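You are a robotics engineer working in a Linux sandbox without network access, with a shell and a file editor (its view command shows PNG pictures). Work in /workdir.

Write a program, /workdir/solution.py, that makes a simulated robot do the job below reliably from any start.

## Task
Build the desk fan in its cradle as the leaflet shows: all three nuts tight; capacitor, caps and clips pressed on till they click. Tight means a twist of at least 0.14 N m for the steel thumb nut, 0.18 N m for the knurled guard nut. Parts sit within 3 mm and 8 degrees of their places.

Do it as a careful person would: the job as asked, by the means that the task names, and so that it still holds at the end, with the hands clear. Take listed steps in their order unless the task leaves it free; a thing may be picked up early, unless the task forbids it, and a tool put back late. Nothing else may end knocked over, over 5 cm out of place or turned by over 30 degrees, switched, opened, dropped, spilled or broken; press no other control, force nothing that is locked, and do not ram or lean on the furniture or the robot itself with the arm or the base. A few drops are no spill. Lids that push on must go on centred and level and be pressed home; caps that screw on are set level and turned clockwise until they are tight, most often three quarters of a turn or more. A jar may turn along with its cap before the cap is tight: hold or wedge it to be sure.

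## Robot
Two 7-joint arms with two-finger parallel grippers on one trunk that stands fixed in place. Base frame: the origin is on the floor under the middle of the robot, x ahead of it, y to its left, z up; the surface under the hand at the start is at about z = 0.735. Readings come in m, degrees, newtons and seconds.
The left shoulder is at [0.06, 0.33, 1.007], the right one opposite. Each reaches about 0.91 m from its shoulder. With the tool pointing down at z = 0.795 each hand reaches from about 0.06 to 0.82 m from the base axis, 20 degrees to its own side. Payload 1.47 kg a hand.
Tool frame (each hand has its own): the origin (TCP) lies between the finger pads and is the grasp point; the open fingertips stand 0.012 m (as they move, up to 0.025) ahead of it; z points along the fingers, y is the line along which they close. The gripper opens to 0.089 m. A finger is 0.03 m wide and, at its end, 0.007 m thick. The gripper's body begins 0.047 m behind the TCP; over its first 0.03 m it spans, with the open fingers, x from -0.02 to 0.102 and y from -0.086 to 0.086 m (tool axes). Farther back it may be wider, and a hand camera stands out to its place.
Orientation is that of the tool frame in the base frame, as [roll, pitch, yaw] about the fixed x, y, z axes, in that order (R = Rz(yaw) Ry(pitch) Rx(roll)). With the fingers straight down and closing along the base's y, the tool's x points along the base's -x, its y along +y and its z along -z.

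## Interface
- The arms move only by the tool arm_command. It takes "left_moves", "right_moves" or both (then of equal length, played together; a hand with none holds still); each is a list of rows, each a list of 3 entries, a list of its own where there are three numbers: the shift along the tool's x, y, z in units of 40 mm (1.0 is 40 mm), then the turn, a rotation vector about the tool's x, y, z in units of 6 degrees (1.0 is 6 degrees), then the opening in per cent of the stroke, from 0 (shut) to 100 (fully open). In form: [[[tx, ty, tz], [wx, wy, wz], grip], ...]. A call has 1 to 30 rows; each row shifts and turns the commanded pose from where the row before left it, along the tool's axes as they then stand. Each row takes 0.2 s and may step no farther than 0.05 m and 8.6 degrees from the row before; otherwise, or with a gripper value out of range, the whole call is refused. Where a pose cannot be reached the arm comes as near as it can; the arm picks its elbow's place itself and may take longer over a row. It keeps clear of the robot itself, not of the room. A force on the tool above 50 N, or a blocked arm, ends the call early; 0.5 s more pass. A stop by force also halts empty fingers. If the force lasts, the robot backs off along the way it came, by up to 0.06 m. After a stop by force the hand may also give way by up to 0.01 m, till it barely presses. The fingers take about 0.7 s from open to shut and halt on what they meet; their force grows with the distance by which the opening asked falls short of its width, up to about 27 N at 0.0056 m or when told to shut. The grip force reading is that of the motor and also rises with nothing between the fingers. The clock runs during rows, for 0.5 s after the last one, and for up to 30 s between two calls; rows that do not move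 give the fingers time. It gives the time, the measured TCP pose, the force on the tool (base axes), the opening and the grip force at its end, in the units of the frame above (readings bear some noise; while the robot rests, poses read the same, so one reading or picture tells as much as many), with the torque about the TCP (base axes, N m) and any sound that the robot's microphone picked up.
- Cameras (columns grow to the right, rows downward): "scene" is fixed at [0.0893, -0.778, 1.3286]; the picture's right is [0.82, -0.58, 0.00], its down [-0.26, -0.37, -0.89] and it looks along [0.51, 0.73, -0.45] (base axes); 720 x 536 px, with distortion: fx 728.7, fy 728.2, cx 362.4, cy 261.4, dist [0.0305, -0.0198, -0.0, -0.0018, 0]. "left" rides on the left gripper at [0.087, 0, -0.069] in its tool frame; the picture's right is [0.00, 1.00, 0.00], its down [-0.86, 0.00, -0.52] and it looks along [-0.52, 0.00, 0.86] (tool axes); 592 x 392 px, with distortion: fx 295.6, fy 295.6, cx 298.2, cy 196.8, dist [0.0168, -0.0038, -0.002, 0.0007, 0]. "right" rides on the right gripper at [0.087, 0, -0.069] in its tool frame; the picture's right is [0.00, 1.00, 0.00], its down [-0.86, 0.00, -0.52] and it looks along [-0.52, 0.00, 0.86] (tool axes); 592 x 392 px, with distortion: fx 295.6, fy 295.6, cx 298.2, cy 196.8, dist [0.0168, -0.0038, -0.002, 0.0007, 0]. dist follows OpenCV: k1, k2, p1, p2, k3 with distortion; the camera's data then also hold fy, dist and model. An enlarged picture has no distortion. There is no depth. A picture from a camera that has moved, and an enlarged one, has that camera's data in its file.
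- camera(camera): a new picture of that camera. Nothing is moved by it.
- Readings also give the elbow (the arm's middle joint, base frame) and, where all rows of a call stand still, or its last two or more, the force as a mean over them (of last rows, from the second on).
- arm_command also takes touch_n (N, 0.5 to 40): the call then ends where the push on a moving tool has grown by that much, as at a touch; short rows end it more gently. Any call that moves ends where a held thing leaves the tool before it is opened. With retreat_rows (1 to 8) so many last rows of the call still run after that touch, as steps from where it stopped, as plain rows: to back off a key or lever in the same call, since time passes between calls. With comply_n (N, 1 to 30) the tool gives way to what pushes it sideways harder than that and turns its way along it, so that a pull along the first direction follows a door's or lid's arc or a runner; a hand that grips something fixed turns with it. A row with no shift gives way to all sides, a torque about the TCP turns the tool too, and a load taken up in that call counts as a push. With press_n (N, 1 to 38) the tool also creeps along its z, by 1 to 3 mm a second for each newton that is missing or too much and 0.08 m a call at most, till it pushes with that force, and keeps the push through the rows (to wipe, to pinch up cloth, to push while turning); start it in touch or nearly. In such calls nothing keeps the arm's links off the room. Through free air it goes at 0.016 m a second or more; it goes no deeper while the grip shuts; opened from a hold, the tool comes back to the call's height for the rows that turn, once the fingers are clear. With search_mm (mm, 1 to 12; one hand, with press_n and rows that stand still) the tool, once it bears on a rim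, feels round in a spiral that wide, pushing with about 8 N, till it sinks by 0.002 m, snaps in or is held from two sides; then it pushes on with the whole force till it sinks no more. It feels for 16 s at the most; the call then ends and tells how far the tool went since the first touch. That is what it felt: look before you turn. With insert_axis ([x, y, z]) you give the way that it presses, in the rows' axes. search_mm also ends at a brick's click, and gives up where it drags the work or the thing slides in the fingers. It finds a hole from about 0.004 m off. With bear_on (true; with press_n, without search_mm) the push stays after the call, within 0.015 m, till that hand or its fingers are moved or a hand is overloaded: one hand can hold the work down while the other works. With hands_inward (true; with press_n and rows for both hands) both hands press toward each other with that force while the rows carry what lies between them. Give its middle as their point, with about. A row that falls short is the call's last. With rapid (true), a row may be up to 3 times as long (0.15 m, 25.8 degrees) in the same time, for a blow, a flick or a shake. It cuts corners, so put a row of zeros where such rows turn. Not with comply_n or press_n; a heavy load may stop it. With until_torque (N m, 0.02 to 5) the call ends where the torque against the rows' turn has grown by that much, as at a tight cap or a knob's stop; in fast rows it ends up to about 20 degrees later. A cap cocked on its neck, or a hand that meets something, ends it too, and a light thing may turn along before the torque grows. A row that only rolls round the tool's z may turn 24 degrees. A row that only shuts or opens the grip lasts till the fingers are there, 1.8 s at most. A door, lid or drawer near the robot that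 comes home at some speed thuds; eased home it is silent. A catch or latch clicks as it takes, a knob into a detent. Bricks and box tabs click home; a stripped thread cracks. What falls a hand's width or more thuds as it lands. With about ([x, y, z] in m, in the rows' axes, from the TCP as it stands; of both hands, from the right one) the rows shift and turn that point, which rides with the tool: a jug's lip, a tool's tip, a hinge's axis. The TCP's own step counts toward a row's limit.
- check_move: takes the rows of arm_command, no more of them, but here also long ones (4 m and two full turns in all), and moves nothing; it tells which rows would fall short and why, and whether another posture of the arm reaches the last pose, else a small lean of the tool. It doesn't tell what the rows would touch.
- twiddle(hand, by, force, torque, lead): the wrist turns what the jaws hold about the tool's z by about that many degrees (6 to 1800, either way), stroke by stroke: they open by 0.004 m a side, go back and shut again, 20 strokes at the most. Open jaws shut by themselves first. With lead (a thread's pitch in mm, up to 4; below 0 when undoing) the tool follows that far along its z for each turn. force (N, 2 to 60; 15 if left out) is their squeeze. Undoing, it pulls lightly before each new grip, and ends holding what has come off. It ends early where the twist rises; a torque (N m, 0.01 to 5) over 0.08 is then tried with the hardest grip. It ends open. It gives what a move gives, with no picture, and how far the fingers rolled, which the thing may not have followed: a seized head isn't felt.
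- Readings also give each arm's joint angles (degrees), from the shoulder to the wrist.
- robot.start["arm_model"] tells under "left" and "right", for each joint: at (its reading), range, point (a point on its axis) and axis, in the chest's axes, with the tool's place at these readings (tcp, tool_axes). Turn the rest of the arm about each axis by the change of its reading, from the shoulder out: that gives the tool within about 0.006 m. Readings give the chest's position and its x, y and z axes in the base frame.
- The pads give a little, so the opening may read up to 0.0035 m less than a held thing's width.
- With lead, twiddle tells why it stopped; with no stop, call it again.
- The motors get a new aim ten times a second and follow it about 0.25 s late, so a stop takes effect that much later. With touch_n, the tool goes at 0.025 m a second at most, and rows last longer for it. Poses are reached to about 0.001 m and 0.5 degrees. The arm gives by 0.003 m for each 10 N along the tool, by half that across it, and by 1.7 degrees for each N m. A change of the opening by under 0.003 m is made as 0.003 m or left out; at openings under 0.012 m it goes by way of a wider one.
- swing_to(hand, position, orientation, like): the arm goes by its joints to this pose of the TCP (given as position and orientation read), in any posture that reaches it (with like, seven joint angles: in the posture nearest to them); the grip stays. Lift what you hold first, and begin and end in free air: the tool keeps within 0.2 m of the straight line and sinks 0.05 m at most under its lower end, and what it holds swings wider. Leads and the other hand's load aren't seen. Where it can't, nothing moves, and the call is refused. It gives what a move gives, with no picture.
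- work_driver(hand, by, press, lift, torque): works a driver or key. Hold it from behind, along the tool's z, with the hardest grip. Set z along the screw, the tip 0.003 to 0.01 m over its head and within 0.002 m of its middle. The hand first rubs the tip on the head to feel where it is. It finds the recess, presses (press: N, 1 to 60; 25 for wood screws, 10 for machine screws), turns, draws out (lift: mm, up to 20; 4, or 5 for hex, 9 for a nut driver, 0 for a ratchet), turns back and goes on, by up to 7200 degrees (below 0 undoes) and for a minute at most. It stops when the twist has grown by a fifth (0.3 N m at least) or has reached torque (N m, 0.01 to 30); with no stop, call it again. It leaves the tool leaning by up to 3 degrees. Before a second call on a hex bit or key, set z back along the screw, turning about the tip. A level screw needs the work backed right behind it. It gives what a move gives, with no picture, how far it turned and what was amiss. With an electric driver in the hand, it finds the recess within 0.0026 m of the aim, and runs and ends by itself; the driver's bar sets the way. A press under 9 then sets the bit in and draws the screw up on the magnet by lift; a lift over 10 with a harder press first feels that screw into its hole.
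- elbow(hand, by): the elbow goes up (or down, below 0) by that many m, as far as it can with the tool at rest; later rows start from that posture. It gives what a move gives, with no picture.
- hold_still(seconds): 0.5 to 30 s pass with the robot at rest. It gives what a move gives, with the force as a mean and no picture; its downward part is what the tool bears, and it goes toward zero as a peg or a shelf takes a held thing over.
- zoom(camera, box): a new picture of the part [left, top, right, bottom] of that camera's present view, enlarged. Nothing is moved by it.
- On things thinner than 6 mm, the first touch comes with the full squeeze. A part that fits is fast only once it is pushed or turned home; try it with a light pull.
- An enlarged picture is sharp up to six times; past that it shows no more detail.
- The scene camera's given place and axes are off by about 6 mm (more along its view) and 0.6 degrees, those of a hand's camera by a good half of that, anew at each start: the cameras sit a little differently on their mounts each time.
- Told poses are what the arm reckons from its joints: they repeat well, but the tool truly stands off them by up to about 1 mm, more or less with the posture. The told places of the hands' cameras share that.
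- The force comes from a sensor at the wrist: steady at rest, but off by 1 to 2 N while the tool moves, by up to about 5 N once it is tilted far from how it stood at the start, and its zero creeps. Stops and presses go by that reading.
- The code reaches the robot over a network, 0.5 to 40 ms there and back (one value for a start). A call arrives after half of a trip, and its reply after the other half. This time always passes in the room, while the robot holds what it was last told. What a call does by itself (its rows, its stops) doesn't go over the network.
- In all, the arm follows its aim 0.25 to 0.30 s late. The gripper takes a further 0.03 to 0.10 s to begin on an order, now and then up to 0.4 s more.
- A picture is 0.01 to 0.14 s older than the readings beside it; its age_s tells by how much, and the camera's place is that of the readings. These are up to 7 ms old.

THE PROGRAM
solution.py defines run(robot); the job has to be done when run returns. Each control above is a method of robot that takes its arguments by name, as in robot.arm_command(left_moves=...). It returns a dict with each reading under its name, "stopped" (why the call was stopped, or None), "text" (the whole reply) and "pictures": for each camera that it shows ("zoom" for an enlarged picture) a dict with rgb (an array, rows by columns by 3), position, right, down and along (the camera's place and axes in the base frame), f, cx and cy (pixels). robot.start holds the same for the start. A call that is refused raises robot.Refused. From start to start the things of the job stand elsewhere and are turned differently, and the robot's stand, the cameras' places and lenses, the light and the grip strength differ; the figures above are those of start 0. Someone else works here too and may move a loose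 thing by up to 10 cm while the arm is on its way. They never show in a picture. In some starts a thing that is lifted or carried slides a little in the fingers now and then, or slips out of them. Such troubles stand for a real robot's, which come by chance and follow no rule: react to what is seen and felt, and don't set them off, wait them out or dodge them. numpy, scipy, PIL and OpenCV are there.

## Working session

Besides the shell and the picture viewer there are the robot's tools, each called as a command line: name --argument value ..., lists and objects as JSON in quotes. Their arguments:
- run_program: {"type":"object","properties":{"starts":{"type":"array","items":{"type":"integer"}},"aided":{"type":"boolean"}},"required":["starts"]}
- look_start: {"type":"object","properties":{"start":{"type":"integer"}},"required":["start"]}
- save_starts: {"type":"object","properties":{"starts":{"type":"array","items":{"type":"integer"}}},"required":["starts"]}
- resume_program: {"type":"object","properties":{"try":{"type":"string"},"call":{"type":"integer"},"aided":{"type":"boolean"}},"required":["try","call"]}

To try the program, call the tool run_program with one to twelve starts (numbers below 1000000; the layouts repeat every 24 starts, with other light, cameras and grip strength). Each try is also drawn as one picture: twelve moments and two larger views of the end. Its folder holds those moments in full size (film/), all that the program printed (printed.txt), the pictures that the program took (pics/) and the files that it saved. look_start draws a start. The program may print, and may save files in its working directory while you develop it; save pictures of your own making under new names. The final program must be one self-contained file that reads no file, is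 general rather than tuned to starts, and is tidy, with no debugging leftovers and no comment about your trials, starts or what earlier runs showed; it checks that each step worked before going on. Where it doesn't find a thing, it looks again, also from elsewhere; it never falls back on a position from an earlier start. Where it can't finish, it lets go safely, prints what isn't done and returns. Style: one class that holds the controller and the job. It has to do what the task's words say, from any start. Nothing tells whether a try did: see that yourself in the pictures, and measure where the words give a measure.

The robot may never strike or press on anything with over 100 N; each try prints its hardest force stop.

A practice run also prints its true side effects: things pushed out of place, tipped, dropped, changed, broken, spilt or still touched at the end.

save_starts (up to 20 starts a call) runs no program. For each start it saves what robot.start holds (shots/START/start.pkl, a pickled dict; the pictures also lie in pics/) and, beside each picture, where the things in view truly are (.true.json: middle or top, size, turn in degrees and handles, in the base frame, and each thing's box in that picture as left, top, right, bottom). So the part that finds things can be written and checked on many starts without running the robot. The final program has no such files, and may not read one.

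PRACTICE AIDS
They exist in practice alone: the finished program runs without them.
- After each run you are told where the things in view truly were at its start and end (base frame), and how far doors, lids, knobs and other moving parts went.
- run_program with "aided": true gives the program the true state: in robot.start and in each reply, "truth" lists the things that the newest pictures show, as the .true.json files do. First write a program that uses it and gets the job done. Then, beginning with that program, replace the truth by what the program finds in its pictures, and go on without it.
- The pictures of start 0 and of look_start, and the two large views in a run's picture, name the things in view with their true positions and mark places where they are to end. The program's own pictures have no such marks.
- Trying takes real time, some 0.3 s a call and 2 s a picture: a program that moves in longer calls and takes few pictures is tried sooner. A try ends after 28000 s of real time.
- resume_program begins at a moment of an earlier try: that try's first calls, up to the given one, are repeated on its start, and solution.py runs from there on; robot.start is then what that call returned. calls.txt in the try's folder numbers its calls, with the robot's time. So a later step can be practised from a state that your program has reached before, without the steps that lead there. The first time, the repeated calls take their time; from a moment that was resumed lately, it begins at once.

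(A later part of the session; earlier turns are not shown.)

```bash
cd /workdir; cat > dev/lg <<'E'
#!/bin/bash
# dev/lg [n lines] [run]
d=${2:-$(ls /workdir/runs | tail -1)}; grep -v '^ *File\|^    [a-z~^]\|^  *[~^]' /workdir/runs/$d/log.txt | sed 's/np.float64//g' | cut -c1-${W:-220} | tail -${1:-40}
E
chmod +x dev/lg; dev/lg 50
```

```text
    #67 swing r 0  t 126.70 [ 328.6 -398.6 1060.7] F [0.2, 0.4, 0.3] w 88.80 0.10  
    #68 arm_c l 30  t 133.70 [706.2  72.9 827.7] F [-0.3, 0.3, 0.1] w 44.00 0.10  
    #69 arm_c l 1  t 134.40 [706.1  73.3 827.7] F [0.0, 0.1, -0.1] w 44.00 0.10  
  fit1 refit bronze bush sup 0.63 col 1.00 d [-0.5 -0.6 -0.1] [ 0. -0.  0.] at [  31.1 -115.9   -0.1] slant 0.00
    #71 arm_c l 1  t 135.40 [706.1  73.3 827.8] F [0.1, 0.0, -0.2] w 24.40 0.00  
    #72 arm_c l 4  t 136.70 [705.3  73.2 782.5] F [0.0, 0.1, 0.0] w 24.00 0.00  
    #73 arm_c l 5 {'touch_n': 6} t 138.20 [706.   73.  767.6] F [-0.1, 0.0, -0.1] w 24.00 0.00  
  fit2 refit bronze bush sup 0.63 col 1.00 d [0.  0.1 0.3] [ 0. -0.  0.] at [  31.2 -116.     0.2] slant 0.00
    #75 arm_c l 2  t 139.20 [706.   73.  767.9] F [-0.1, 0.0, 0.0] w 24.00 0.10  
    #76 arm_c l 1  t 140.20 [706.   72.9 767.8] F [0.0, 0.0, -0.1] w 14.00 27.60  
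    #77 arm_c l 4  t 141.50 [705.4  73.5 787.8] F [0.0, 0.1, -0.3] w 14.00 28.10  
  fit3 weigh_up bronze bush sup 0.60 col 1.00 d [-0.3  1.2  0.3] [-0.1 -0.1 -0. ] at [  30.3 -114.6   19.9] slant 0.10
    #79 hold_ r 0 {'seconds': 2} t 144.10 [ 329.4 -398.9 1060.7] F [0.5, -0.2, -0.5] w 88.80 0.10  
  fit4 weigh_up bronze bush sup 0.59 col 1.00 d [-0.4  1.2  0.3] [-0.1 -0.1 -0. ] at [  30.3 -114.6   19.9] slant 0.12
    #81 hold_ r 0 {'seconds': 2} t 146.60 [ 329.4 -398.9 1060.8] F [0.4, -0.1, -0.5] w 88.80 0.20  
  fit5 weigh_up bronze bush sup 0.59 col 1.00 d [-0.4  1.2  0.2] [-0.1 -0.1 -0. ] at [  30.3 -114.6   20. ] slant 0.12
    #83 arm_c l 3  t 147.80 [705.5  73.5 827.3] F [-0.2, 0.0, -0.8] w 14.00 27.60  
  fit6 weigh_up bronze bush sup 0.59 col 1.00 d [-0.5  1.1  0.2] [-0.1  0.1 -0. ] at [  30.4 -114.6   59.5] slant 0.10
    #85 arm_c l 1  t 148.70 [677.5  65.4 827.8] F [0.1, 0.0, -0.1] w 14.00 27.80  
  fit7 weigh_up bronze bush sup 0.55 col 1.00 d [-0.3  1.3  0.2] [-0.   0.5 -0. ] at [ 22.  -86.8  60. ] slant 0.53
    #87 arm_c l 1  t 149.60 [649.   57.6 828.1] F [-0.1, 0.1, -0.3] w 14.00 28.10  
  fit8 weigh_up bronze bush sup 0.63 col 1.00 d [-0.6  1.1  0.4] [-0.1  0.4 -0. ] at [ 14.5 -58.1  60.1] slant 0.40
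    #89 arm_c l 1  t 150.60 [621.5  49.5 827.3] F [0.1, 0.1, -0.1] w 14.00 27.70  
  fit9 weigh_up bronze bush sup 0.62 col 1.00 d [-0.6  1.3  0.4] [-0.1  0.2 -0. ] at [  6.3 -30.4  59.3] slant 0.22
    #91 arm_c l 1  t 151.60 [593.2  40.8 827.7] F [0.1, 0.0, -0.3] w 0.00 21.20 stopped in row 1 (left hand): the held thing left the tool; the commanded pose is now the measured one 
    #92 hold_ r 0 {'seconds': 2} t 154.10 [ 329.1 -398.9 1060.8] F [0.1, 0.6, -0.4] w 88.80 0.00  
clock: 154.1
left_position: [0.5932, 0.0409, 0.8276]
left_orientation: [-180.0, 0.0, -15.0]
left_contact_force: [0.1, -0.1, -0.4]
left_mean force: [0.13, -0.04, -0.29]
left_ft_torque: [0.01, 0.01, 0.0]
left_width: 0.0
left_gripper_force: 20.8
left_joint angles: [13.0, 36.3, 19.2, 91.8, -13.9, 54.2, 21.9]
left_elbow: [0.2638, 0.2649, 1.2141]
right_position: [0.3291, -0.3989, 1.0608]
right_orientation: [179.9, -0.1, -0.1]
right_contact_force: [0.1, 0.6, -0.4]
right_mean force: [0.17, 0.52, -0.35]
right_ft_torque: [-0.09, 0.02, 0.0]
right_width: 0.0888
right_gripper_force: 0.0
right_joint angles: [-13.9, -39.9, -0.3, 135.8, -0.2, 83.9, -14.0]
right_elbow: [-0.0829, -0.2951, 1.2659]
chest position: [-0.0002, -0.0001, 1.0071]
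chest axes: [[1.0, 0.0, 0.0], [0.0, 1.0, 0.0], [0.0, 0.0, 1.0]]
Traceback (most recent call last):
RuntimeError: the bronze bush has slipped out of the fingers
```

```bash
cd /workdir; ls; wc -l src/* dev/*.py; cat dev/mk; cat dev/tail.py; cat dev/lg
```

```text
__pycache__
dev
leaflet.png
pics
runs
shots
solution.py
src
start0
   88 src/a_head.py
  132 src/b_shape.py
  105 src/c_hand.py
  170 src/d_parts.py
  205 src/e_vision.py
  152 src/f_control.py
  119 src/g_look.py
   84 src/h_plan.py
  125 src/i_job.py
   71 dev/base.py
   27 dev/fit_cradle.py
   25 dev/fit_cradle2.py
   62 dev/fit_parts.py
   46 dev/lib.py
   10 dev/mont.py
   66 dev/off.py
   42 dev/t_arm.py
   16 dev/t_survey.py
   63 dev/tail.py
    9 dev/x.py
 1617 total
#!/bin/bash
# dev/mk [last] [run-dir first] [extra]
cd /workdir; cat src/*.py dev/tail.py > solution.py; python3 -m py_compile solution.py || exit 1
python3 - "$@" <<'P'
import sys,json,re
a=sys.argv[1:]; c={}
if a: c['last']=int(a[0])
if len(a)>2:
    c['ck']=f'/workdir/runs/{a[1]}/ck_{a[2]}.pkl'; c['first']=int(a[2])
    print(re.findall(f'== checkpoint {a[2]} call.*',open(f'/workdir/runs/{a[1]}/log.txt').read()))
if len(a)>3: c['extra']=a[3]
json.dump(c,open('/workdir/dev/cfg.json','w'))
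P


# ======== dev tail
import pickle, json, os, time, traceback
np.set_printoptions(precision=1, suppress=True, linewidth=200)
_log = open('log.txt', 'w', buffering=1)
def L(*a): _log.write(' '.join(f'{x:.2f}' if isinstance(x, float) else str(x) for x in a) + '\n')
_K = {k.name: k for k in LOOSE + [CRADLE]}
class Spy:
    def __init__(s, r, n=0): s.r, s.n, s.start, s.Refused = r, n, r.start, r.Refused
    def __getattr__(s, name):
        def call(**kw):
            s.n += 1
            out = getattr(s.r, name)(**kw)
            if name not in ('zoom', 'camera', 'check_move'):
                h = kw.get('hand') or ('left' if 'left_moves' in kw else 'right')
                opt = {k: v for k, v in kw.items() if k not in ('left_moves', 'right_moves', 'like', 'position', 'orientation', 'hand')}
                extra = {k: v for k, v in out.items() if k not in ('text', 'pictures', 'truth', 'clock', 'stopped', 'chest position', 'chest axes') and not k.startswith(('left', 'right', 'stopped'))}
                L(f'    #{s.n}', name[:5], h[0], len(kw.get(h + '_moves', [])), opt or '', 't', out['clock'], np.array(out[h + '_position']) * 1000, 'F', out[h + '_contact_force'], 'w', round(out[h + '_width'] * 1000, 1), out[h + '_gripper_force'], out['stopped'] or '', extra or '')
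            return out
        return call
class P(pickle.Pickler):
    def persistent_id(s, o): return o.name if isinstance(o, Record) and hasattr(o, 'spot') else None
class U(pickle.Unpickler):
    def persistent_load(s, n): return _K[n]
def checkpoint(b, name):
    for t in b.things: t.__dict__.pop('picture', None)
    d = {k: v for k, v in b.__dict__.items() if k != 'robot'}; d['n'] = b.robot.n
    P(open(f'ck_{name}.pkl', 'wb')).dump(d); L(f'== checkpoint {name} call {b.robot.n}')
_fit, _count, _B = fit, [0], [None]
def fit(pictures, shape, pose, freedom, reach=3.0, others=(), **kw):
    out, sup = _fit(pictures, shape, pose, freedom, reach, others, **kw)
    if traceback.extract_stack()[-2].name != 'find':
        ax = kw.get('axes', np.eye(3)); kind = next((k for k in _K.values() if k.shape is shape), None); _count[0] += 1
        pv = apply(inverse(pose), kw['pivot']) if kw.get('pivot') is not None else shape.middle
        rel = apply(inverse(_B[0].cradle.pose), out[:3, 3]) * 1000
        L(f'  fit{_count[0]}', traceback.extract_stack()[-2].name, kind and kind.name, 'sup', float(sup), 'col', float(colour_share(pictures, kind, out, others)) if kind else '', 'd', (apply(out, pv) - apply(pose, pv)) @ ax * 1000, rotation_vector(out @ inverse(pose)) @ ax, 'at', rel, 'slant', float(slant(out)))
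        p = pictures[-1]; im = p.rgb[:, :, ::-1].astype('u1').copy()
        for u in outline(p, shape, out, others)[1]: cv2.circle(im, tuple(int(a * 16) for a in u), 14, (255, 0, 255), -1, cv2.LINE_AA, 4)
        cv2.imwrite(f'f{_count[0]:03d}.jpg', im)
    return out, sup
def _wrap(name, show):
    f = getattr(FanBuilder, name)
    def g(self, *a, **k):
        t0 = time.time(); out = f(self, *a, **k); L(' ', name, f'{time.time() - t0:.0f}s', *show(self, a, out)); return out
    setattr(FanBuilder, name, g)
_wrap('plan', lambda b, a, o: [a[0].kind.name, o and (o.hand, round(o.cost, 1), o.way.tilt, o.way.offset, o.way.floor * 1000, 'open', round(o.opening * 1000), 'az', round(attitude(a[1] @ o.grip)[1]), round(attitude(o.goal @ o.grip)[1]))])
_wrap('insert', lambda b, a, o: ['height', o and o * 1000])
_wrap('calibrate', lambda b, a, o: [a[0], o[:3, 3] * 1000, float(bearing(o[:3, 0])), b.mount[a[0]][:3, 3] * 1000, rotation_vector(b.mount[a[0]]).round(2).tolist()])
_wrap('take_stock', lambda b, a, o: ['; '.join(f'{t.kind.name} {t.score:.2f} {(t.pose[:2, 3] * 1000).round()} {slant(t.pose):.0f}' for t in b.things if not t.seated)])
def run(robot):
    cfg = json.load(open('/workdir/dev/cfg.json'))
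    if cfg.get('ck'):
        d = U(open(cfg['ck'], 'rb')).load(); b = FanBuilder.__new__(FanBuilder); n = d.pop('n'); b.__dict__.update(d); b.robot = Spy(robot, n)
    else: b = FanBuilder(Spy(robot))
    _B[0] = b
    try:
        if not cfg.get('ck'): b.get_bearings(); checkpoint(b, 0)
        for i in range(cfg.get('first', 0), cfg.get('last', len(JOB))):
            L('STEP', i, JOB[i].kind.name); b.do(JOB[i]); checkpoint(b, i + 1)
        if cfg.get('extra'): exec(open(cfg['extra']).read(), dict(globals(), b=b))
    except Exception:
        L(traceback.format_exc()); print(traceback.format_exc()[-300:])
#!/bin/bash
# dev/lg [n lines] [run]
d=${2:-$(ls /workdir/runs | tail -1)}; grep -v '^ *File\|^    [a-z~^]\|^  *[~^]' /workdir/runs/$d/log.txt | sed 's/np.float64//g' | cut -c1-${W:-220} | tail -${1:-40}
```

```bash
cd /workdir; cat src/a_head* src/b_shape* src/c_hand*
```

```text
"""Builds the desk fan in its cradle with two arms and their hand cameras.

Every part is found by colour, measured by fitting the edges of a small solid model to
enlarged pictures, measured again in the fingers, and set on its seat by feel.
Shapes are written in mm; everything else is in m, degrees and N.
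"""
from functools import cache
from itertools import product
from types import SimpleNamespace as Record

import cv2
import numpy as np
from scipy.ndimage import maximum_filter1d
from scipy.spatial import cKDTree
from scipy.spatial.transform import Rotation

MM = 0.001
UP = np.array([0.0, 0.0, 1.0])


# ---------------------------------------------------------------- frames

def frame(position=(0, 0, 0), axes=np.eye(3)):
    """A 4 x 4 pose."""
    pose = np.eye(4)
    pose[:3, :3], pose[:3, 3] = axes, position
    return pose


def turn(vector):
    """The matrix of a rotation vector in degrees."""
    return Rotation.from_rotvec(vector, degrees=True).as_matrix()


def rotation_vector(axes):
    return Rotation.from_matrix(axes[:3, :3]).as_rotvec(degrees=True)


def upright(position, yaw=0.0):
    return frame(position, turn(yaw * UP))


def inverse(pose):
    return frame(-pose[:3, 3] @ pose[:3, :3], pose[:3, :3].T)


def apply(pose, points):
    return np.asarray(points, float) @ pose[:3, :3].T + pose[:3, 3]


def shifted(pose, by):
    pose = pose.copy()
    pose[..., :3, 3] += by
    return pose


def turned(pose, vector, about):
    """The pose after a turn about a point, both given in the outer frame."""
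    spin = turn(vector)
    return frame(about - spin @ about, spin) @ pose


def wrap(angle, period=360.0):
    return (angle + period / 2) % period - period / 2


def bearing(vector):
    return np.degrees(np.arctan2(vector[..., 1], vector[..., 0]))


def heading(angle):
    return turn(angle * UP)[:, 0]


def lean(axis, towards=UP):
    """The shortest rotation vector that takes `towards` to `axis`."""
    normal = np.cross(towards, axis)
    size = np.linalg.norm(normal)
    if size < 1e-9:
        return np.zeros(3) if axis @ towards > 0 else np.array([180.0, 0, 0])
    return normal / size * np.degrees(np.arctan2(size, axis @ towards))


def slant(pose):
    """The angle between a pose's z axis and the vertical."""
    return np.degrees(np.arccos(np.clip(pose[2, 2], -1, 1)))


# ---------------------------------------------------------------- solid models

def circle(radius, z, spacing=3.0, at=(0, 0), least=8):
    angle = np.linspace(0, 2 * np.pi, int(least + 2 * np.pi * radius / spacing), endpoint=False)
    return np.c_[at[0] + radius * np.cos(angle), at[1] + radius * np.sin(angle), np.full(len(angle), z)]


def shell(outline, at=(0, 0)):
    """Points on the surface that a (radius, height) outline sweeps."""
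    return np.vstack([circle(*place, at=at) for a, b in zip(outline, outline[1:])
                      for place in np.linspace(a, b, int(2 + np.linalg.norm(np.subtract(a, b)) / 4))])


def lathe(outline, bore=0.0, bevel=0.0, at=(0, 0)):
    """A turned piece from its (radius, height) outline, with a bore bevelled at both ends."""
    low, high = outline[0][1], outline[-1][1]
    rims = list(outline)
    if bore:
        rims += [(bore, high - bevel), (bore, low + bevel)]
        rims += [(bore + bevel, high), (bore + bevel, low)] if bevel else []
    points = np.vstack([circle(*rim, at=at, least=24) for rim in rims])
    tangents = np.cross(UP, points - [*at, 0])
    walls, tubes = [], []
    for (r0, z0), (r1, z1) in zip(outline, outline[1:]):
        if z1 > z0:
            tubes.append((*at, bore, min(r0, r1), z0, z1))
        if z1 - z0 > 2.9 and r0 == r1:
            walls += [(*at, r0, z) for z in np.linspace(z0, z1, int(5.3 + (z1 - z0) / 2.5))[1:-1]]
    return dict(points=points, tangents=tangents / np.linalg.norm(tangents, axis=1, keepdims=True),
                walls=walls, tubes=tubes, skin=shell([(bore, low), *outline, (bore, high)], at))


def hoop(radius, z, at=(0, 0)):
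    """A round edge that hides nothing."""
    points = circle(radius, z, at=at, least=24)
    return dict(points=points, tangents=np.cross(UP, points - [*at, 0]) / radius)


def lines(ends):
    """Straight edges that hide nothing."""
    points, tangents = [], []
    for start, end in ends:
        step = np.subtract(end, start)
        count = int(2.1 + np.linalg.norm(step) / 2.5)
        points.append(start + np.outer((np.arange(count) + 0.5) / count, step))
        tangents.append(np.tile(step / np.linalg.norm(step), (count, 1)))
    return dict(points=np.vstack(points), tangents=np.vstack(tangents))


def rectangle(x0, x1, y0, y1, z):
    corners = [(x0, y0, z), (x1, y0, z), (x1, y1, z), (x0, y1, z)]
    return [(corners[k], corners[k - 1]) for k in range(4)]


def crate(x0, x1, y0, y1, z0, z1, spacing=4.0):
    """Points on the faces of a box."""
    steps = [np.linspace(a, b, int(2 + (b - a) / spacing)) for a, b in ((x0, x1), (y0, y1), (z0, z1))]
    grid = np.stack(np.meshgrid(*steps), -1).reshape(-1, 3)
    return grid[np.any((grid == (x0, y0, z0)) | (grid == (x1, y1, z1)), axis=1)]


def block(x0, x1, y0, y1, z0, z1):
    low, high = (rectangle(x0, x1, y0, y1, z) for z in (z0, z1))
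    return dict(lines(low + high + [(a[0], b[0]) for a, b in zip(low, high)]),
                boxes=[(x0, y0, z0, x1, y1, z1)], skin=crate(x0, x1, y0, y1, z0, z1))


def both_ways(x0, x1, *rest):
    return block(x0, x1, *rest), block(-x1, -x0, *rest)


def solid(*pieces):
    """Joins pieces into one shape in m, without the edges that lie buried in another piece."""
    shape = Record()
    for key, width in (("points", 3), ("tangents", 3), ("walls", 4), ("tubes", 6), ("boxes", 6), ("skin", 3)):
        rows = np.vstack([np.reshape(piece.get(key, []), (-1, width)) for piece in pieces])
        setattr(shape, key, rows if key == "tangents" else rows * MM)
    keep = []
    for piece in (piece for piece in pieces if "points" in piece):
        height = piece["points"][:, 2]
        points = piece["points"] + np.outer(np.sign((height.min() + height.max()) / 2 - height), 0.05 * UP)
        buried = np.zeros(len(points), bool)
        for other in (other for other in pieces if other is not piece):
            for x, y, bore, radius, z0, z1 in other.get("tubes", []):
                out = np.hypot(points[:, 0] - x, points[:, 1] - y)
                buried |= (out > bore + 0.1) & (out < radius - 0.1) & (points[:, 2] > z0) & (points[:, 2] < z1)
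            for box in other.get("boxes", []):
                buried |= np.all((points > box[:3]) & (points < box[3:]), axis=1)
        keep.append(~buried)
    keep = np.concatenate(keep)
    shape.points, shape.tangents = shape.points[keep], shape.tangents[keep]
    shape.middle = np.array([0, 0, shape.skin[:, 2].max() / 2])
    shape.radius = np.linalg.norm(shape.skin - shape.middle, axis=1).max()
    return shape


def hidden(shape, points, eye, shrink=0.15 * MM):
    """Which points the shape hides from the eye, all in the shape's own frame."""
    ray = eye - points
    ray[np.abs(ray) < 1e-9] = 1e-9
    covered = np.zeros(len(points), bool)
    if len(shape.tubes):
        x, y, bore, radius, z0, z1 = shape.tubes.T
        cuts = [(z - points[:, 2:]) / ray[:, 2:] for z in (z0 + shrink, z1 - shrink)]
        enter, leave = np.maximum(np.minimum(*cuts), 0), np.minimum(np.maximum(*cuts), 1)
        px, py, rx, ry = points[:, :1] - x, points[:, 1:2] - y, ray[:, :1], ray[:, 1:2]
        nearest = np.clip(-(px * rx + py * ry) / (rx ** 2 + ry ** 2), enter, leave)
        near, first, last = ((px + t * rx) ** 2 + (py + t * ry) ** 2 for t in (nearest, enter, leave))
        covered |= np.any((leave > enter) & (near < (radius - shrink) ** 2)
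                          & (np.maximum(first, last) > (bore + shrink * (bore > 0)) ** 2), axis=1)
    enter, leave = 0.0, 1.0
    for axis in range(3):
        cuts = [(side - points[:, axis, None]) / ray[:, axis, None]
                for side in (shape.boxes[:, axis] + shrink, shape.boxes[:, axis + 3] - shrink)]
        enter, leave = np.maximum(enter, np.minimum(*cuts)), np.minimum(leave, np.maximum(*cuts))
    return covered | np.any(enter < leave, axis=1)


def edges(shape, eye, thin=1):
    """The edge points that the eye sees and their directions, with the flanks of round pieces."""
    points, tangents = [shape.points], [shape.tangents]
    x, y, radius, z = shape.walls.T
    towards = np.arctan2(eye[1] - y, eye[0] - x)
    spread = np.arccos(np.minimum(radius / np.maximum(np.hypot(eye[0] - x, eye[1] - y), 1e-9), 1))
    for angle in (towards + spread, towards - spread):
        points.append(np.c_[x + radius * np.cos(angle), y + radius * np.sin(angle), z])
        tangents.append(np.tile(UP, (len(z), 1)))
    points, tangents = np.vstack(points)[::thin], np.vstack(tangents)[::thin]
    seen = ~hidden(shape, points, eye)
    return points[seen], tangents[seen]


# ---------------------------------------------------------------- arm and hand

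STROKE = 0.0887
WRIST_BACK, WRIST_SIDE, ARM_LENGTH = 0.247, 0.076, 0.642
PAD = 15 * MM
CAMERA_PLACE = np.array([0.087, 0.0, -0.069])
CAMERA_SIGHT = np.array([-0.516, 0.0, 0.8566])


def tip_reach(width):
    """How far the fingertips stand ahead of the TCP at an opening."""
    return np.interp(width / MM, [0, 11, 22, 31, 40, 51, 62, 75, 89],
                     [24.6, 25.1, 25.1, 24.8, 24.1, 22.8, 20.7, 17.2, 12.3]) * MM


@cache
def hand_boxes(width):
    """The hand as boxes (low corner, high corner) in the tool frame; the two pads come first."""
    half, tip = width / MM / 2, tip_reach(width) / MM
    finger = [(15, half, half + 7, tip - 40, tip), (9, half + 7, half + 13, tip - 45, tip - 8),
              (15, half, half + 19, -47, tip - 37), (8, half, half + 34, -60, tip - 47),
              (8, half, half + 51, -85, tip - 59)]
    boxes = [(-x, min(s * y0, s * y1), z0, x, max(s * y0, s * y1), z1)
             for x, y0, y1, z0, z1 in finger for s in (-1, 1)]
    boxes += [(-27, -53, -90, 27, 53, -45), (-40, -53, -300, 40, 53, -90), (-57, -16, -121, -27, 16, -81),
              (74, -16, -101, 104, 16, -65), (90, -16, -101, 113, 16, -76), (27, -7, -130, 90, 7, -85)]
    return np.array(boxes) * MM


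def finger_shape(width):
    """The fingers as a shape that hides things from the hand's camera."""
    return Record(tubes=[], boxes=hand_boxes(width)[:10] + np.array([-1, -0.4, -1, 1, 0.4, 0.6]) * MM)


def box_distance(boxes, points):
    """How far the nearest of the points is from each box; zero where one lies inside it."""
    square = sum((line - np.clip(line, boxes[:, axis, None], boxes[:, axis + 3, None])) ** 2
                 for axis, line in enumerate(np.ascontiguousarray(points.T)))
    return np.sqrt(square.min(1, initial=1))


@cache
def hand_skin(width):
    """Points on the hand's surface, in the tool frame."""
    return MM * np.vstack([crate(*box[[0, 3, 1, 4, 2, 5]], 15) for box in hand_boxes(width) / MM])


def tool_axes(azimuth, tilt=0.0):
    """Fingers down with the camera towards the azimuth; a tilt above zero lowers the camera."""
    return turn(azimuth * UP) @ np.diag([1.0, -1.0, -1.0]) @ turn([0, -tilt, 0])


def attitude(tool):
    """A tool's lean from straight down and its azimuth with that lean taken out."""
    swing = lean(tool[:3, 2], -UP)
    return swing, bearing(turn(-swing) @ tool[:3, 0])


def wrist_line(shoulder, tool):
    return tool[..., :3, 3] - WRIST_BACK * tool[..., :3, 2] - shoulder


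def stretch(shoulder, tool):
    """How long upper arm and forearm have to be together for a tool pose."""
    line = wrist_line(shoulder, tool)
    along = np.sum(line * tool[..., :3, 2], axis=-1)
    return np.hypot(along, np.sqrt(np.sum(line ** 2, axis=-1) - along ** 2) - WRIST_SIDE)


def wrist_turn(shoulder, tool):
    """About how far the last joint stands from the middle of its range."""
    return wrap(attitude(tool)[1] - bearing(wrist_line(shoulder, tool)))


def chain(model, angles):
    """Tool pose, joint points and joint axes in the chest frame."""
    pose, points, axes = np.eye(4), [], []
    for point, axis, angle in zip(np.array(model["point"]), np.array(model["axis"]), angles - model["at"]):
        points.append(apply(pose, point))
        axes.append(pose[:3, :3] @ axis)
        spin = cv2.Rodrigues(np.radians(angle) * axis / np.linalg.norm(axis))[0]
        pose = pose @ frame(point - spin @ point, spin)
    return pose @ frame(model["tcp"], np.transpose(model["tool_axes"])), np.array(points), np.array(axes)


def solve_arm(model, goal):
    """Joint angles with the elbow up for a tool pose in the chest frame, or None."""
    shoulder, sense = np.array(model["point"][0]), np.sign(model["axis"][0][2])
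    angles = np.array([sense * bearing(wrist_line(shoulder, goal)), 20, 0, 105, 0, 55,
                       -sense * wrist_turn(shoulder, goal)])
    free = [0, 1, 3, 4, 5, 6]
    for _ in range(50):
        pose, points, axes = chain(model, angles)
        error = np.r_[goal[:3, 3] - pose[:3, 3], 0.3 * np.radians(rotation_vector(goal @ inverse(pose)))]
        if np.linalg.norm(error) < 0.5 * MM:
            low, high = np.transpose(model["range"])
            return angles if np.all((angles > low + 8) & (angles < high - 8)) else None
        jacobian = np.c_[np.cross(axes, pose[:3, 3] - points), 0.3 * axes].T[:, free]
        step = np.degrees(jacobian.T @ np.linalg.solve(jacobian @ jacobian.T + 1e-4 * np.eye(6), error))
        angles[free] += step * min(1, 15 / np.abs(step).max())
    return None
```

```bash
cd /workdir; cat src/d_parts*
```

```text
# ---------------------------------------------------------------- the parts

def tube(radius, height, bore, bevel=0.75):
    return solid(lathe([(radius, 0), (radius, height)], bore, bevel))


def cap(radius, shoulder, top_radius, height, bore, *more):
    return solid(lathe([(radius, 0), (radius, shoulder), (top_radius, height)]), hoop(bore, 0), *more)


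def cradle_shape():
    studs = [lathe([(5.8, 21.7), (5.8, 41.3), (2.4, 41.3), (2.4, 85.4), (1.4, 87.9)], at=(x, 0)) for x in (-48, 48)]
    screws = [hoop(3.1, 17.1, (x, y)) for x in (-62, 62) for y in (-42, 58)]
    return solid(lathe([(27.7, 16), (27.7, 21.9)]), block(-55.6, 55.6, -7.5, 7.5, 16, 21.7),
                 lathe([(9.5, 21.9), (9.5, 27.3), (8.1, 28.1)]), block(-20.1, 20.1, 38.9, 61.1, 16, 22.5),
                 *studs, *screws, dict(skin=crate(-70, 70, -50, 65, 0, 16), boxes=[(-70, -50, 0, 70, 65, 15.9)]))


def stator_shape():
    body = lathe([(23.7, 0), (25.4, 2), (25.4, 8), (27.9, 8), (27.9, 28), (25.4, 28), (25.4, 34), (23.7, 36)], 20.6)
    ears = [lathe([(8.3, 8), (8.3, 28)], 2.9, 0.8, (x, 0)) for x in (-48, 48)]
    return solid(body, *ears, *both_ways(26, 44, -6.9, 6.9, 8, 28))


def rotor_shape():
    return solid(lathe([(4, 0), (4, 12), (6, 12), (6, 18), (16.7, 18), (16.7, 20.8), (16.7, 35.5), (16.7, 38.3),
                        (3.9, 38.3), (3.9, 94), (3.1, 94), (3.1, 118.5), (2, 120)]))


def bell_shape():
    body = lathe([(27.9, 0), (27.9, 5), (12.8, 5), (12.8, 21), (19.6, 21), (19.6, 24), (9, 24), (9, 37.8),
                  (8, 39.3)], 4.2, 0.5)
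    ears = [lathe([(8.3, 0), (8.3, 5)], 3.4, 0.6, (x, 0)) for x in (-48, 48)]
    return solid(body, *ears, *both_ways(26, 44, -6.9, 6.9, 0, 5), block(-13.4, 13.4, -6, 6, 24, 26))


def rear_guard_shape():
    pins = [lathe([(2.8, 28.9), (2.8, 42.4), (1.8, 44.4)], at=(x, 0)) for x in (-96, 96)]
    plate = lines(rectangle(-25.1, 25.1, -23.1, 23.1, 2.4) + rectangle(-13.65, 13.65, -9.43, 9.43, 2.4))
    return solid(lathe([(85.4, 17.4), (85.4, 29)], 81.8), plate, *pins, *both_ways(84, 105, -9, 9, 26, 28.9),
                 dict(skin=shell([(10, 0), (25, 0), (50, 4), (74, 11), (83, 19)])))


def front_guard_shape():
    ears = [lathe([(9, 0), (9, 2.7)], 3.5, 0.5, (x, 0)) for x in (-96.2, 96.2)]
    knob = lathe([(23.2, 25.5), (23.2, 28), (13.1, 28), (13.1, 37.2), (12, 38.7)])
    return solid(lathe([(85.9, 0), (85.9, 9)], 82.2), knob, *ears,
                 dict(skin=shell([(23, 28), (47, 25.5), (74, 18), (84, 9)])))


def propeller_shape():
    outline = np.array([(12, -8.5), (49.5, -28.3), (60, -24.6), (70, -4), (70, 4), (60, 24.6), (49.5, 28.5), (12, 8.5)])
    outline = np.c_[outline, 8.8 - 0.225 * outline[:, 1]]
    inside = np.vstack([(1 - t) * outline[[0, -1]].mean(0) + t * lines(zip(outline, outline[1:]))["points"]
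                        for t in np.linspace(0.1, 1, 10)])
    blades = [dict(lines(zip(blade, blade[1:])), skin=inside @ spin.T)
              for spin in (turn(angle * UP) for angle in (0, 120, 240)) for blade in [outline @ spin.T]]
    return solid(lathe([(13.9, 0), (13.9, 18)], 3.1, 0.5), *blades)


def resting(kind, table, tipped=(0, 0, 0)):
    """The pose of a part that lies on the table after a turn."""
    axes = turn(tipped)
    return frame((table - (kind.shape.skin @ axes.T)[:, 2].min()) * UP, axes)


def kind(name, shape, colour, spot, period=0, width=0, band=(0, 0), **more):
    """A sort of part. Its colour shows on the circle `spot` (radius, height) and it repeats every `period` degrees.

    It is pinched where it is `width` wide, on the `band` of heights, with the fingertips at the band's foot.
    """
    spot = circle(*spot, spacing=8, least=12) if len(spot) == 2 else spot
    usual = dict(out=0.0, yaws=range(0, 360, 15), tilt=25, count=1, rests=[(0, 0, 0)])
    return Record(name=name, shape=shape, colour=colour, spot=spot * MM, period=period,
                  width=width * MM, band=np.multiply(band, MM), **{**usual, **more})


COLOURS = dict(  # hue (degrees), saturation, value
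    steel=((0, 360), (0, 0.2), (0.3, 1)), white=((0, 360), (0, 0.24), (0.55, 1)), black=((0, 360), (0, 0.35), (0, 0.58)),
    grey=((0, 360), (0, 0.25), (0.15, 1)),
    red=((340, 372), (0.4, 1), (0.25, 1)), orange=((12, 38), (0.45, 1), (0.3, 1)), bronze=((17, 47), (0.4, 1), (0.15, 1)),
    wood=((22, 48), (0.2, 0.65), (0.4, 1)), yellow=((43, 66), (0.45, 1), (0.35, 1)),
    green=((95, 150), (0.3, 1), (0.2, 1)), blue=((185, 220), (0.22, 1), (0.4, 1)))

CRADLE = kind("cradle", cradle_shape(), "steel", (19, 21.9), 360)
STAND = kind("wooden stand", tube(22, 16, 4.3, 0), "wood", (14, 16))
BUSH = kind("bronze bush", tube(7, 12, 4.3), "bronze", (5.8, 11.5), 0, 14, (7.3, 12))
RING = kind("oil wick ring", tube(17, 8, 10.9, 0), "yellow", (14, 7), 0, 34, (1.5, 8))
STATOR = kind("stator", stator_shape(), "orange", (23, 35), 180, 55.8, (11, 28))
ROTOR = kind("rotor", rotor_shape(), "grey", (9, 29), 0, 7.6, (66, 93), tilt=61, rests=[(0, 0, 0), (0, 90, 0)])
COLLAR = kind("thrust collar", tube(9, 10, 4.25), "red", (7, 9), 0, 18, (3, 10))
SLEEVE = kind("spacer sleeve", tube(6.3, 12, 3), "black", (4.5, 9), 0, 12.6, (2.5, 12), count=2)
BELL = kind("end bell", bell_shape(), "steel", (16.5, 23), 180, 18, (27.5, 38))
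NUT = kind("thumb nut", solid(lathe([(6, 0), (6, 3), (9.8, 3), (9.8, 12)], 2.9, 0.75)), "steel", (6.7, 11), 0,
           20, (5, 12), tilt=0, count=2)
CAPACITOR = kind("capacitor", solid(block(-17, 17, -8, 8, 0, 26)), "black", crate(-12, 12, -4, 4, 5, 21, 9), 180, 34, (10, 26),
                 yaws=(90, 270), rests=[(90, 0, 0), (0, 0, 0)])
REAR_GUARD = kind("rear guard", rear_guard_shape(), "white", (19.5, 2), 180, 5, (21, 29), out=83 * MM)
GUARD_NUT = kind("guard nut", tube(17.6, 11, 9.4), "white", (13.5, 10), 0, 36, (2.5, 11), tilt=0)
PROPELLER = kind("propeller", propeller_shape(), "blue", (9, 16), 120, 28, (12.8, 18))
SPINNER = kind("spinner cap", cap(11, 12.5, 9, 14.7, 3.2), "orange", (6, 10), 0, 22, (3, 12.5))
FRONT_GUARD = kind("front guard", front_guard_shape(), "white", (17, 27), 180, 26.2, (29.5, 37.5))
CLIP = kind("guard clip", cap(7.1, 13.4, 5.5, 15.8, 3), "green", (4, 11), 0, 14.2, (4, 13.4), count=2)
BADGE = kind("badge cap", cap(19, 12, 17, 14, 13.3, hoop(11, 14.3)), "blue", (15.5, 12), 0, 38, (2.5, 12))
LOOSE = [REAR_GUARD, FRONT_GUARD, PROPELLER, STATOR, BELL, STAND, BADGE, GUARD_NUT, RING, SPINNER, COLLAR, CLIP,
         ROTOR, BUSH, NUT, CAPACITOR, SLEEVE]


def step(kind, seat, entry, yaw=0, host=CRADLE, release=None, finish=None):
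    """One part's place in the cradle. Its base meets its peg or hole on `host` at the height `entry`."""
    return Record(kind=kind, seat=upright(np.multiply(seat, MM), yaw), entry=entry * MM, host=host,
                  release=(release or seat[2]) * MM, finish=finish)


JOB = [
    step(BUSH, (0, 0, 22), 28),
    step(RING, (0, 0, 22), 34),
    step(STATOR, (0, 0, 33), 80),
    step(ROTOR, (0, 0, 23), 69),
    step(COLLAR, (0, 0, 61), 143, host=ROTOR, release=73),
    step(SLEEVE, (48, 0, 61), 88),
    step(SLEEVE, (-48, 0, 61), 88),
    step(BELL, (0, 0, 73), 143, host=ROTOR),
    step(NUT, (48, 0, 78), 88, finish=0.14),
    step(NUT, (-48, 0, 78), 88, finish=0.14),
    step(CAPACITOR, (0, 50, 16), 23, finish="click"),
    step(REAR_GUARD, (0, 0, 97), 143),
    step(GUARD_NUT, (0, 0, 99.5), 143, finish=0.18),
    step(PROPELLER, (0, 0, 117), 143, yaw=180, host=ROTOR),
    step(SPINNER, (0, 0, 135), 143, host=ROTOR, finish="click"),
    step(FRONT_GUARD, (0, 0, 126), 150, host=REAR_GUARD),
    step(CLIP, (96, 0, 129), 142, host=REAR_GUARD, finish="click"),
    step(CLIP, (-96, 0, 129), 142, host=REAR_GUARD, finish="click"),
    step(BADGE, (0, 0, 154), 165, host=FRONT_GUARD, finish="click"),
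]

# Room kept free of the hands, in the cradle's frame: the leaflet behind it and the neighbours' things at both sides.
LEAFLET = crate(-215, 215, 0, 0, 0, 290, 10) @ turn([18, 0, 0]).T + [0, -203, 0]
NEIGHBOURS = [(-620, -425, -220, -5, 0, 140), (-620, -440, -5, 150, 0, 40), (432, 620, -20, 240, 0, 30)]
KEEP_OUT = MM * np.vstack([LEAFLET] + [crate(*box, 10) for box in NEIGHBOURS])


def fouls(kind, grip, opening):
    """Whether the hand would meet the part elsewhere than with its pads."""
    skin = apply(inverse(grip), kind.shape.skin)
    return (box_distance(hand_boxes(min(opening, kind.width + 2.5 * MM)), skin).min() == 0
            or box_distance(hand_boxes(opening), skin).min() < 0.3 * MM
            or box_distance(hand_boxes(kind.width)[10:], skin).min() < 3 * MM)


def pinches(kind, final):
    """Ways to pinch a part, the soundest first; only some of them do for its final place.

    Each has the tool's poses in the part's frame, one for each side that it may come from.
    """
    ways, spins = [], np.array([upright((0, 0, 0), yaw) for yaw in kind.yaws])
    floors = [kind.band[0]] + ([] if final or kind.band[0] > 0.011 else [1.5 * MM, -4 * MM, -9 * MM])
    for tilt, offset, floor, out in product(range(-96, 97, 12), (0, -4, 4, -8, 8, -12, 12), floors, {kind.out, -kind.out}):
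        if final and (abs(tilt) > kind.tilt or offset and not kind.tilt):
            continue
        axes, tip = tool_axes(0, tilt), tip_reach(kind.width)
        grip = frame((offset * MM, out, floor + PAD * abs(axes[2, 0])) - tip * axes[:, 2], axes)
        line = apply(inverse(grip), np.outer(np.arange(max(floor, 0), kind.band[1], 0.5 * MM), UP))
        contact = np.sum((np.abs(line[:, 0]) < PAD - 3.5 * MM) & (line[:, 2] < tip)) / 2
        if contact >= 3:
            cost = abs(tilt) / 12 + abs(offset) / 6 + 8 / contact + max(-floor / MM, 0) + (floor != floors[0])
            ways.append(Record(cost=cost, tilt=tilt, offset=offset, floor=floor, grips=spins @ grip))
    return sorted(ways, key=lambda way: way.cost)
```

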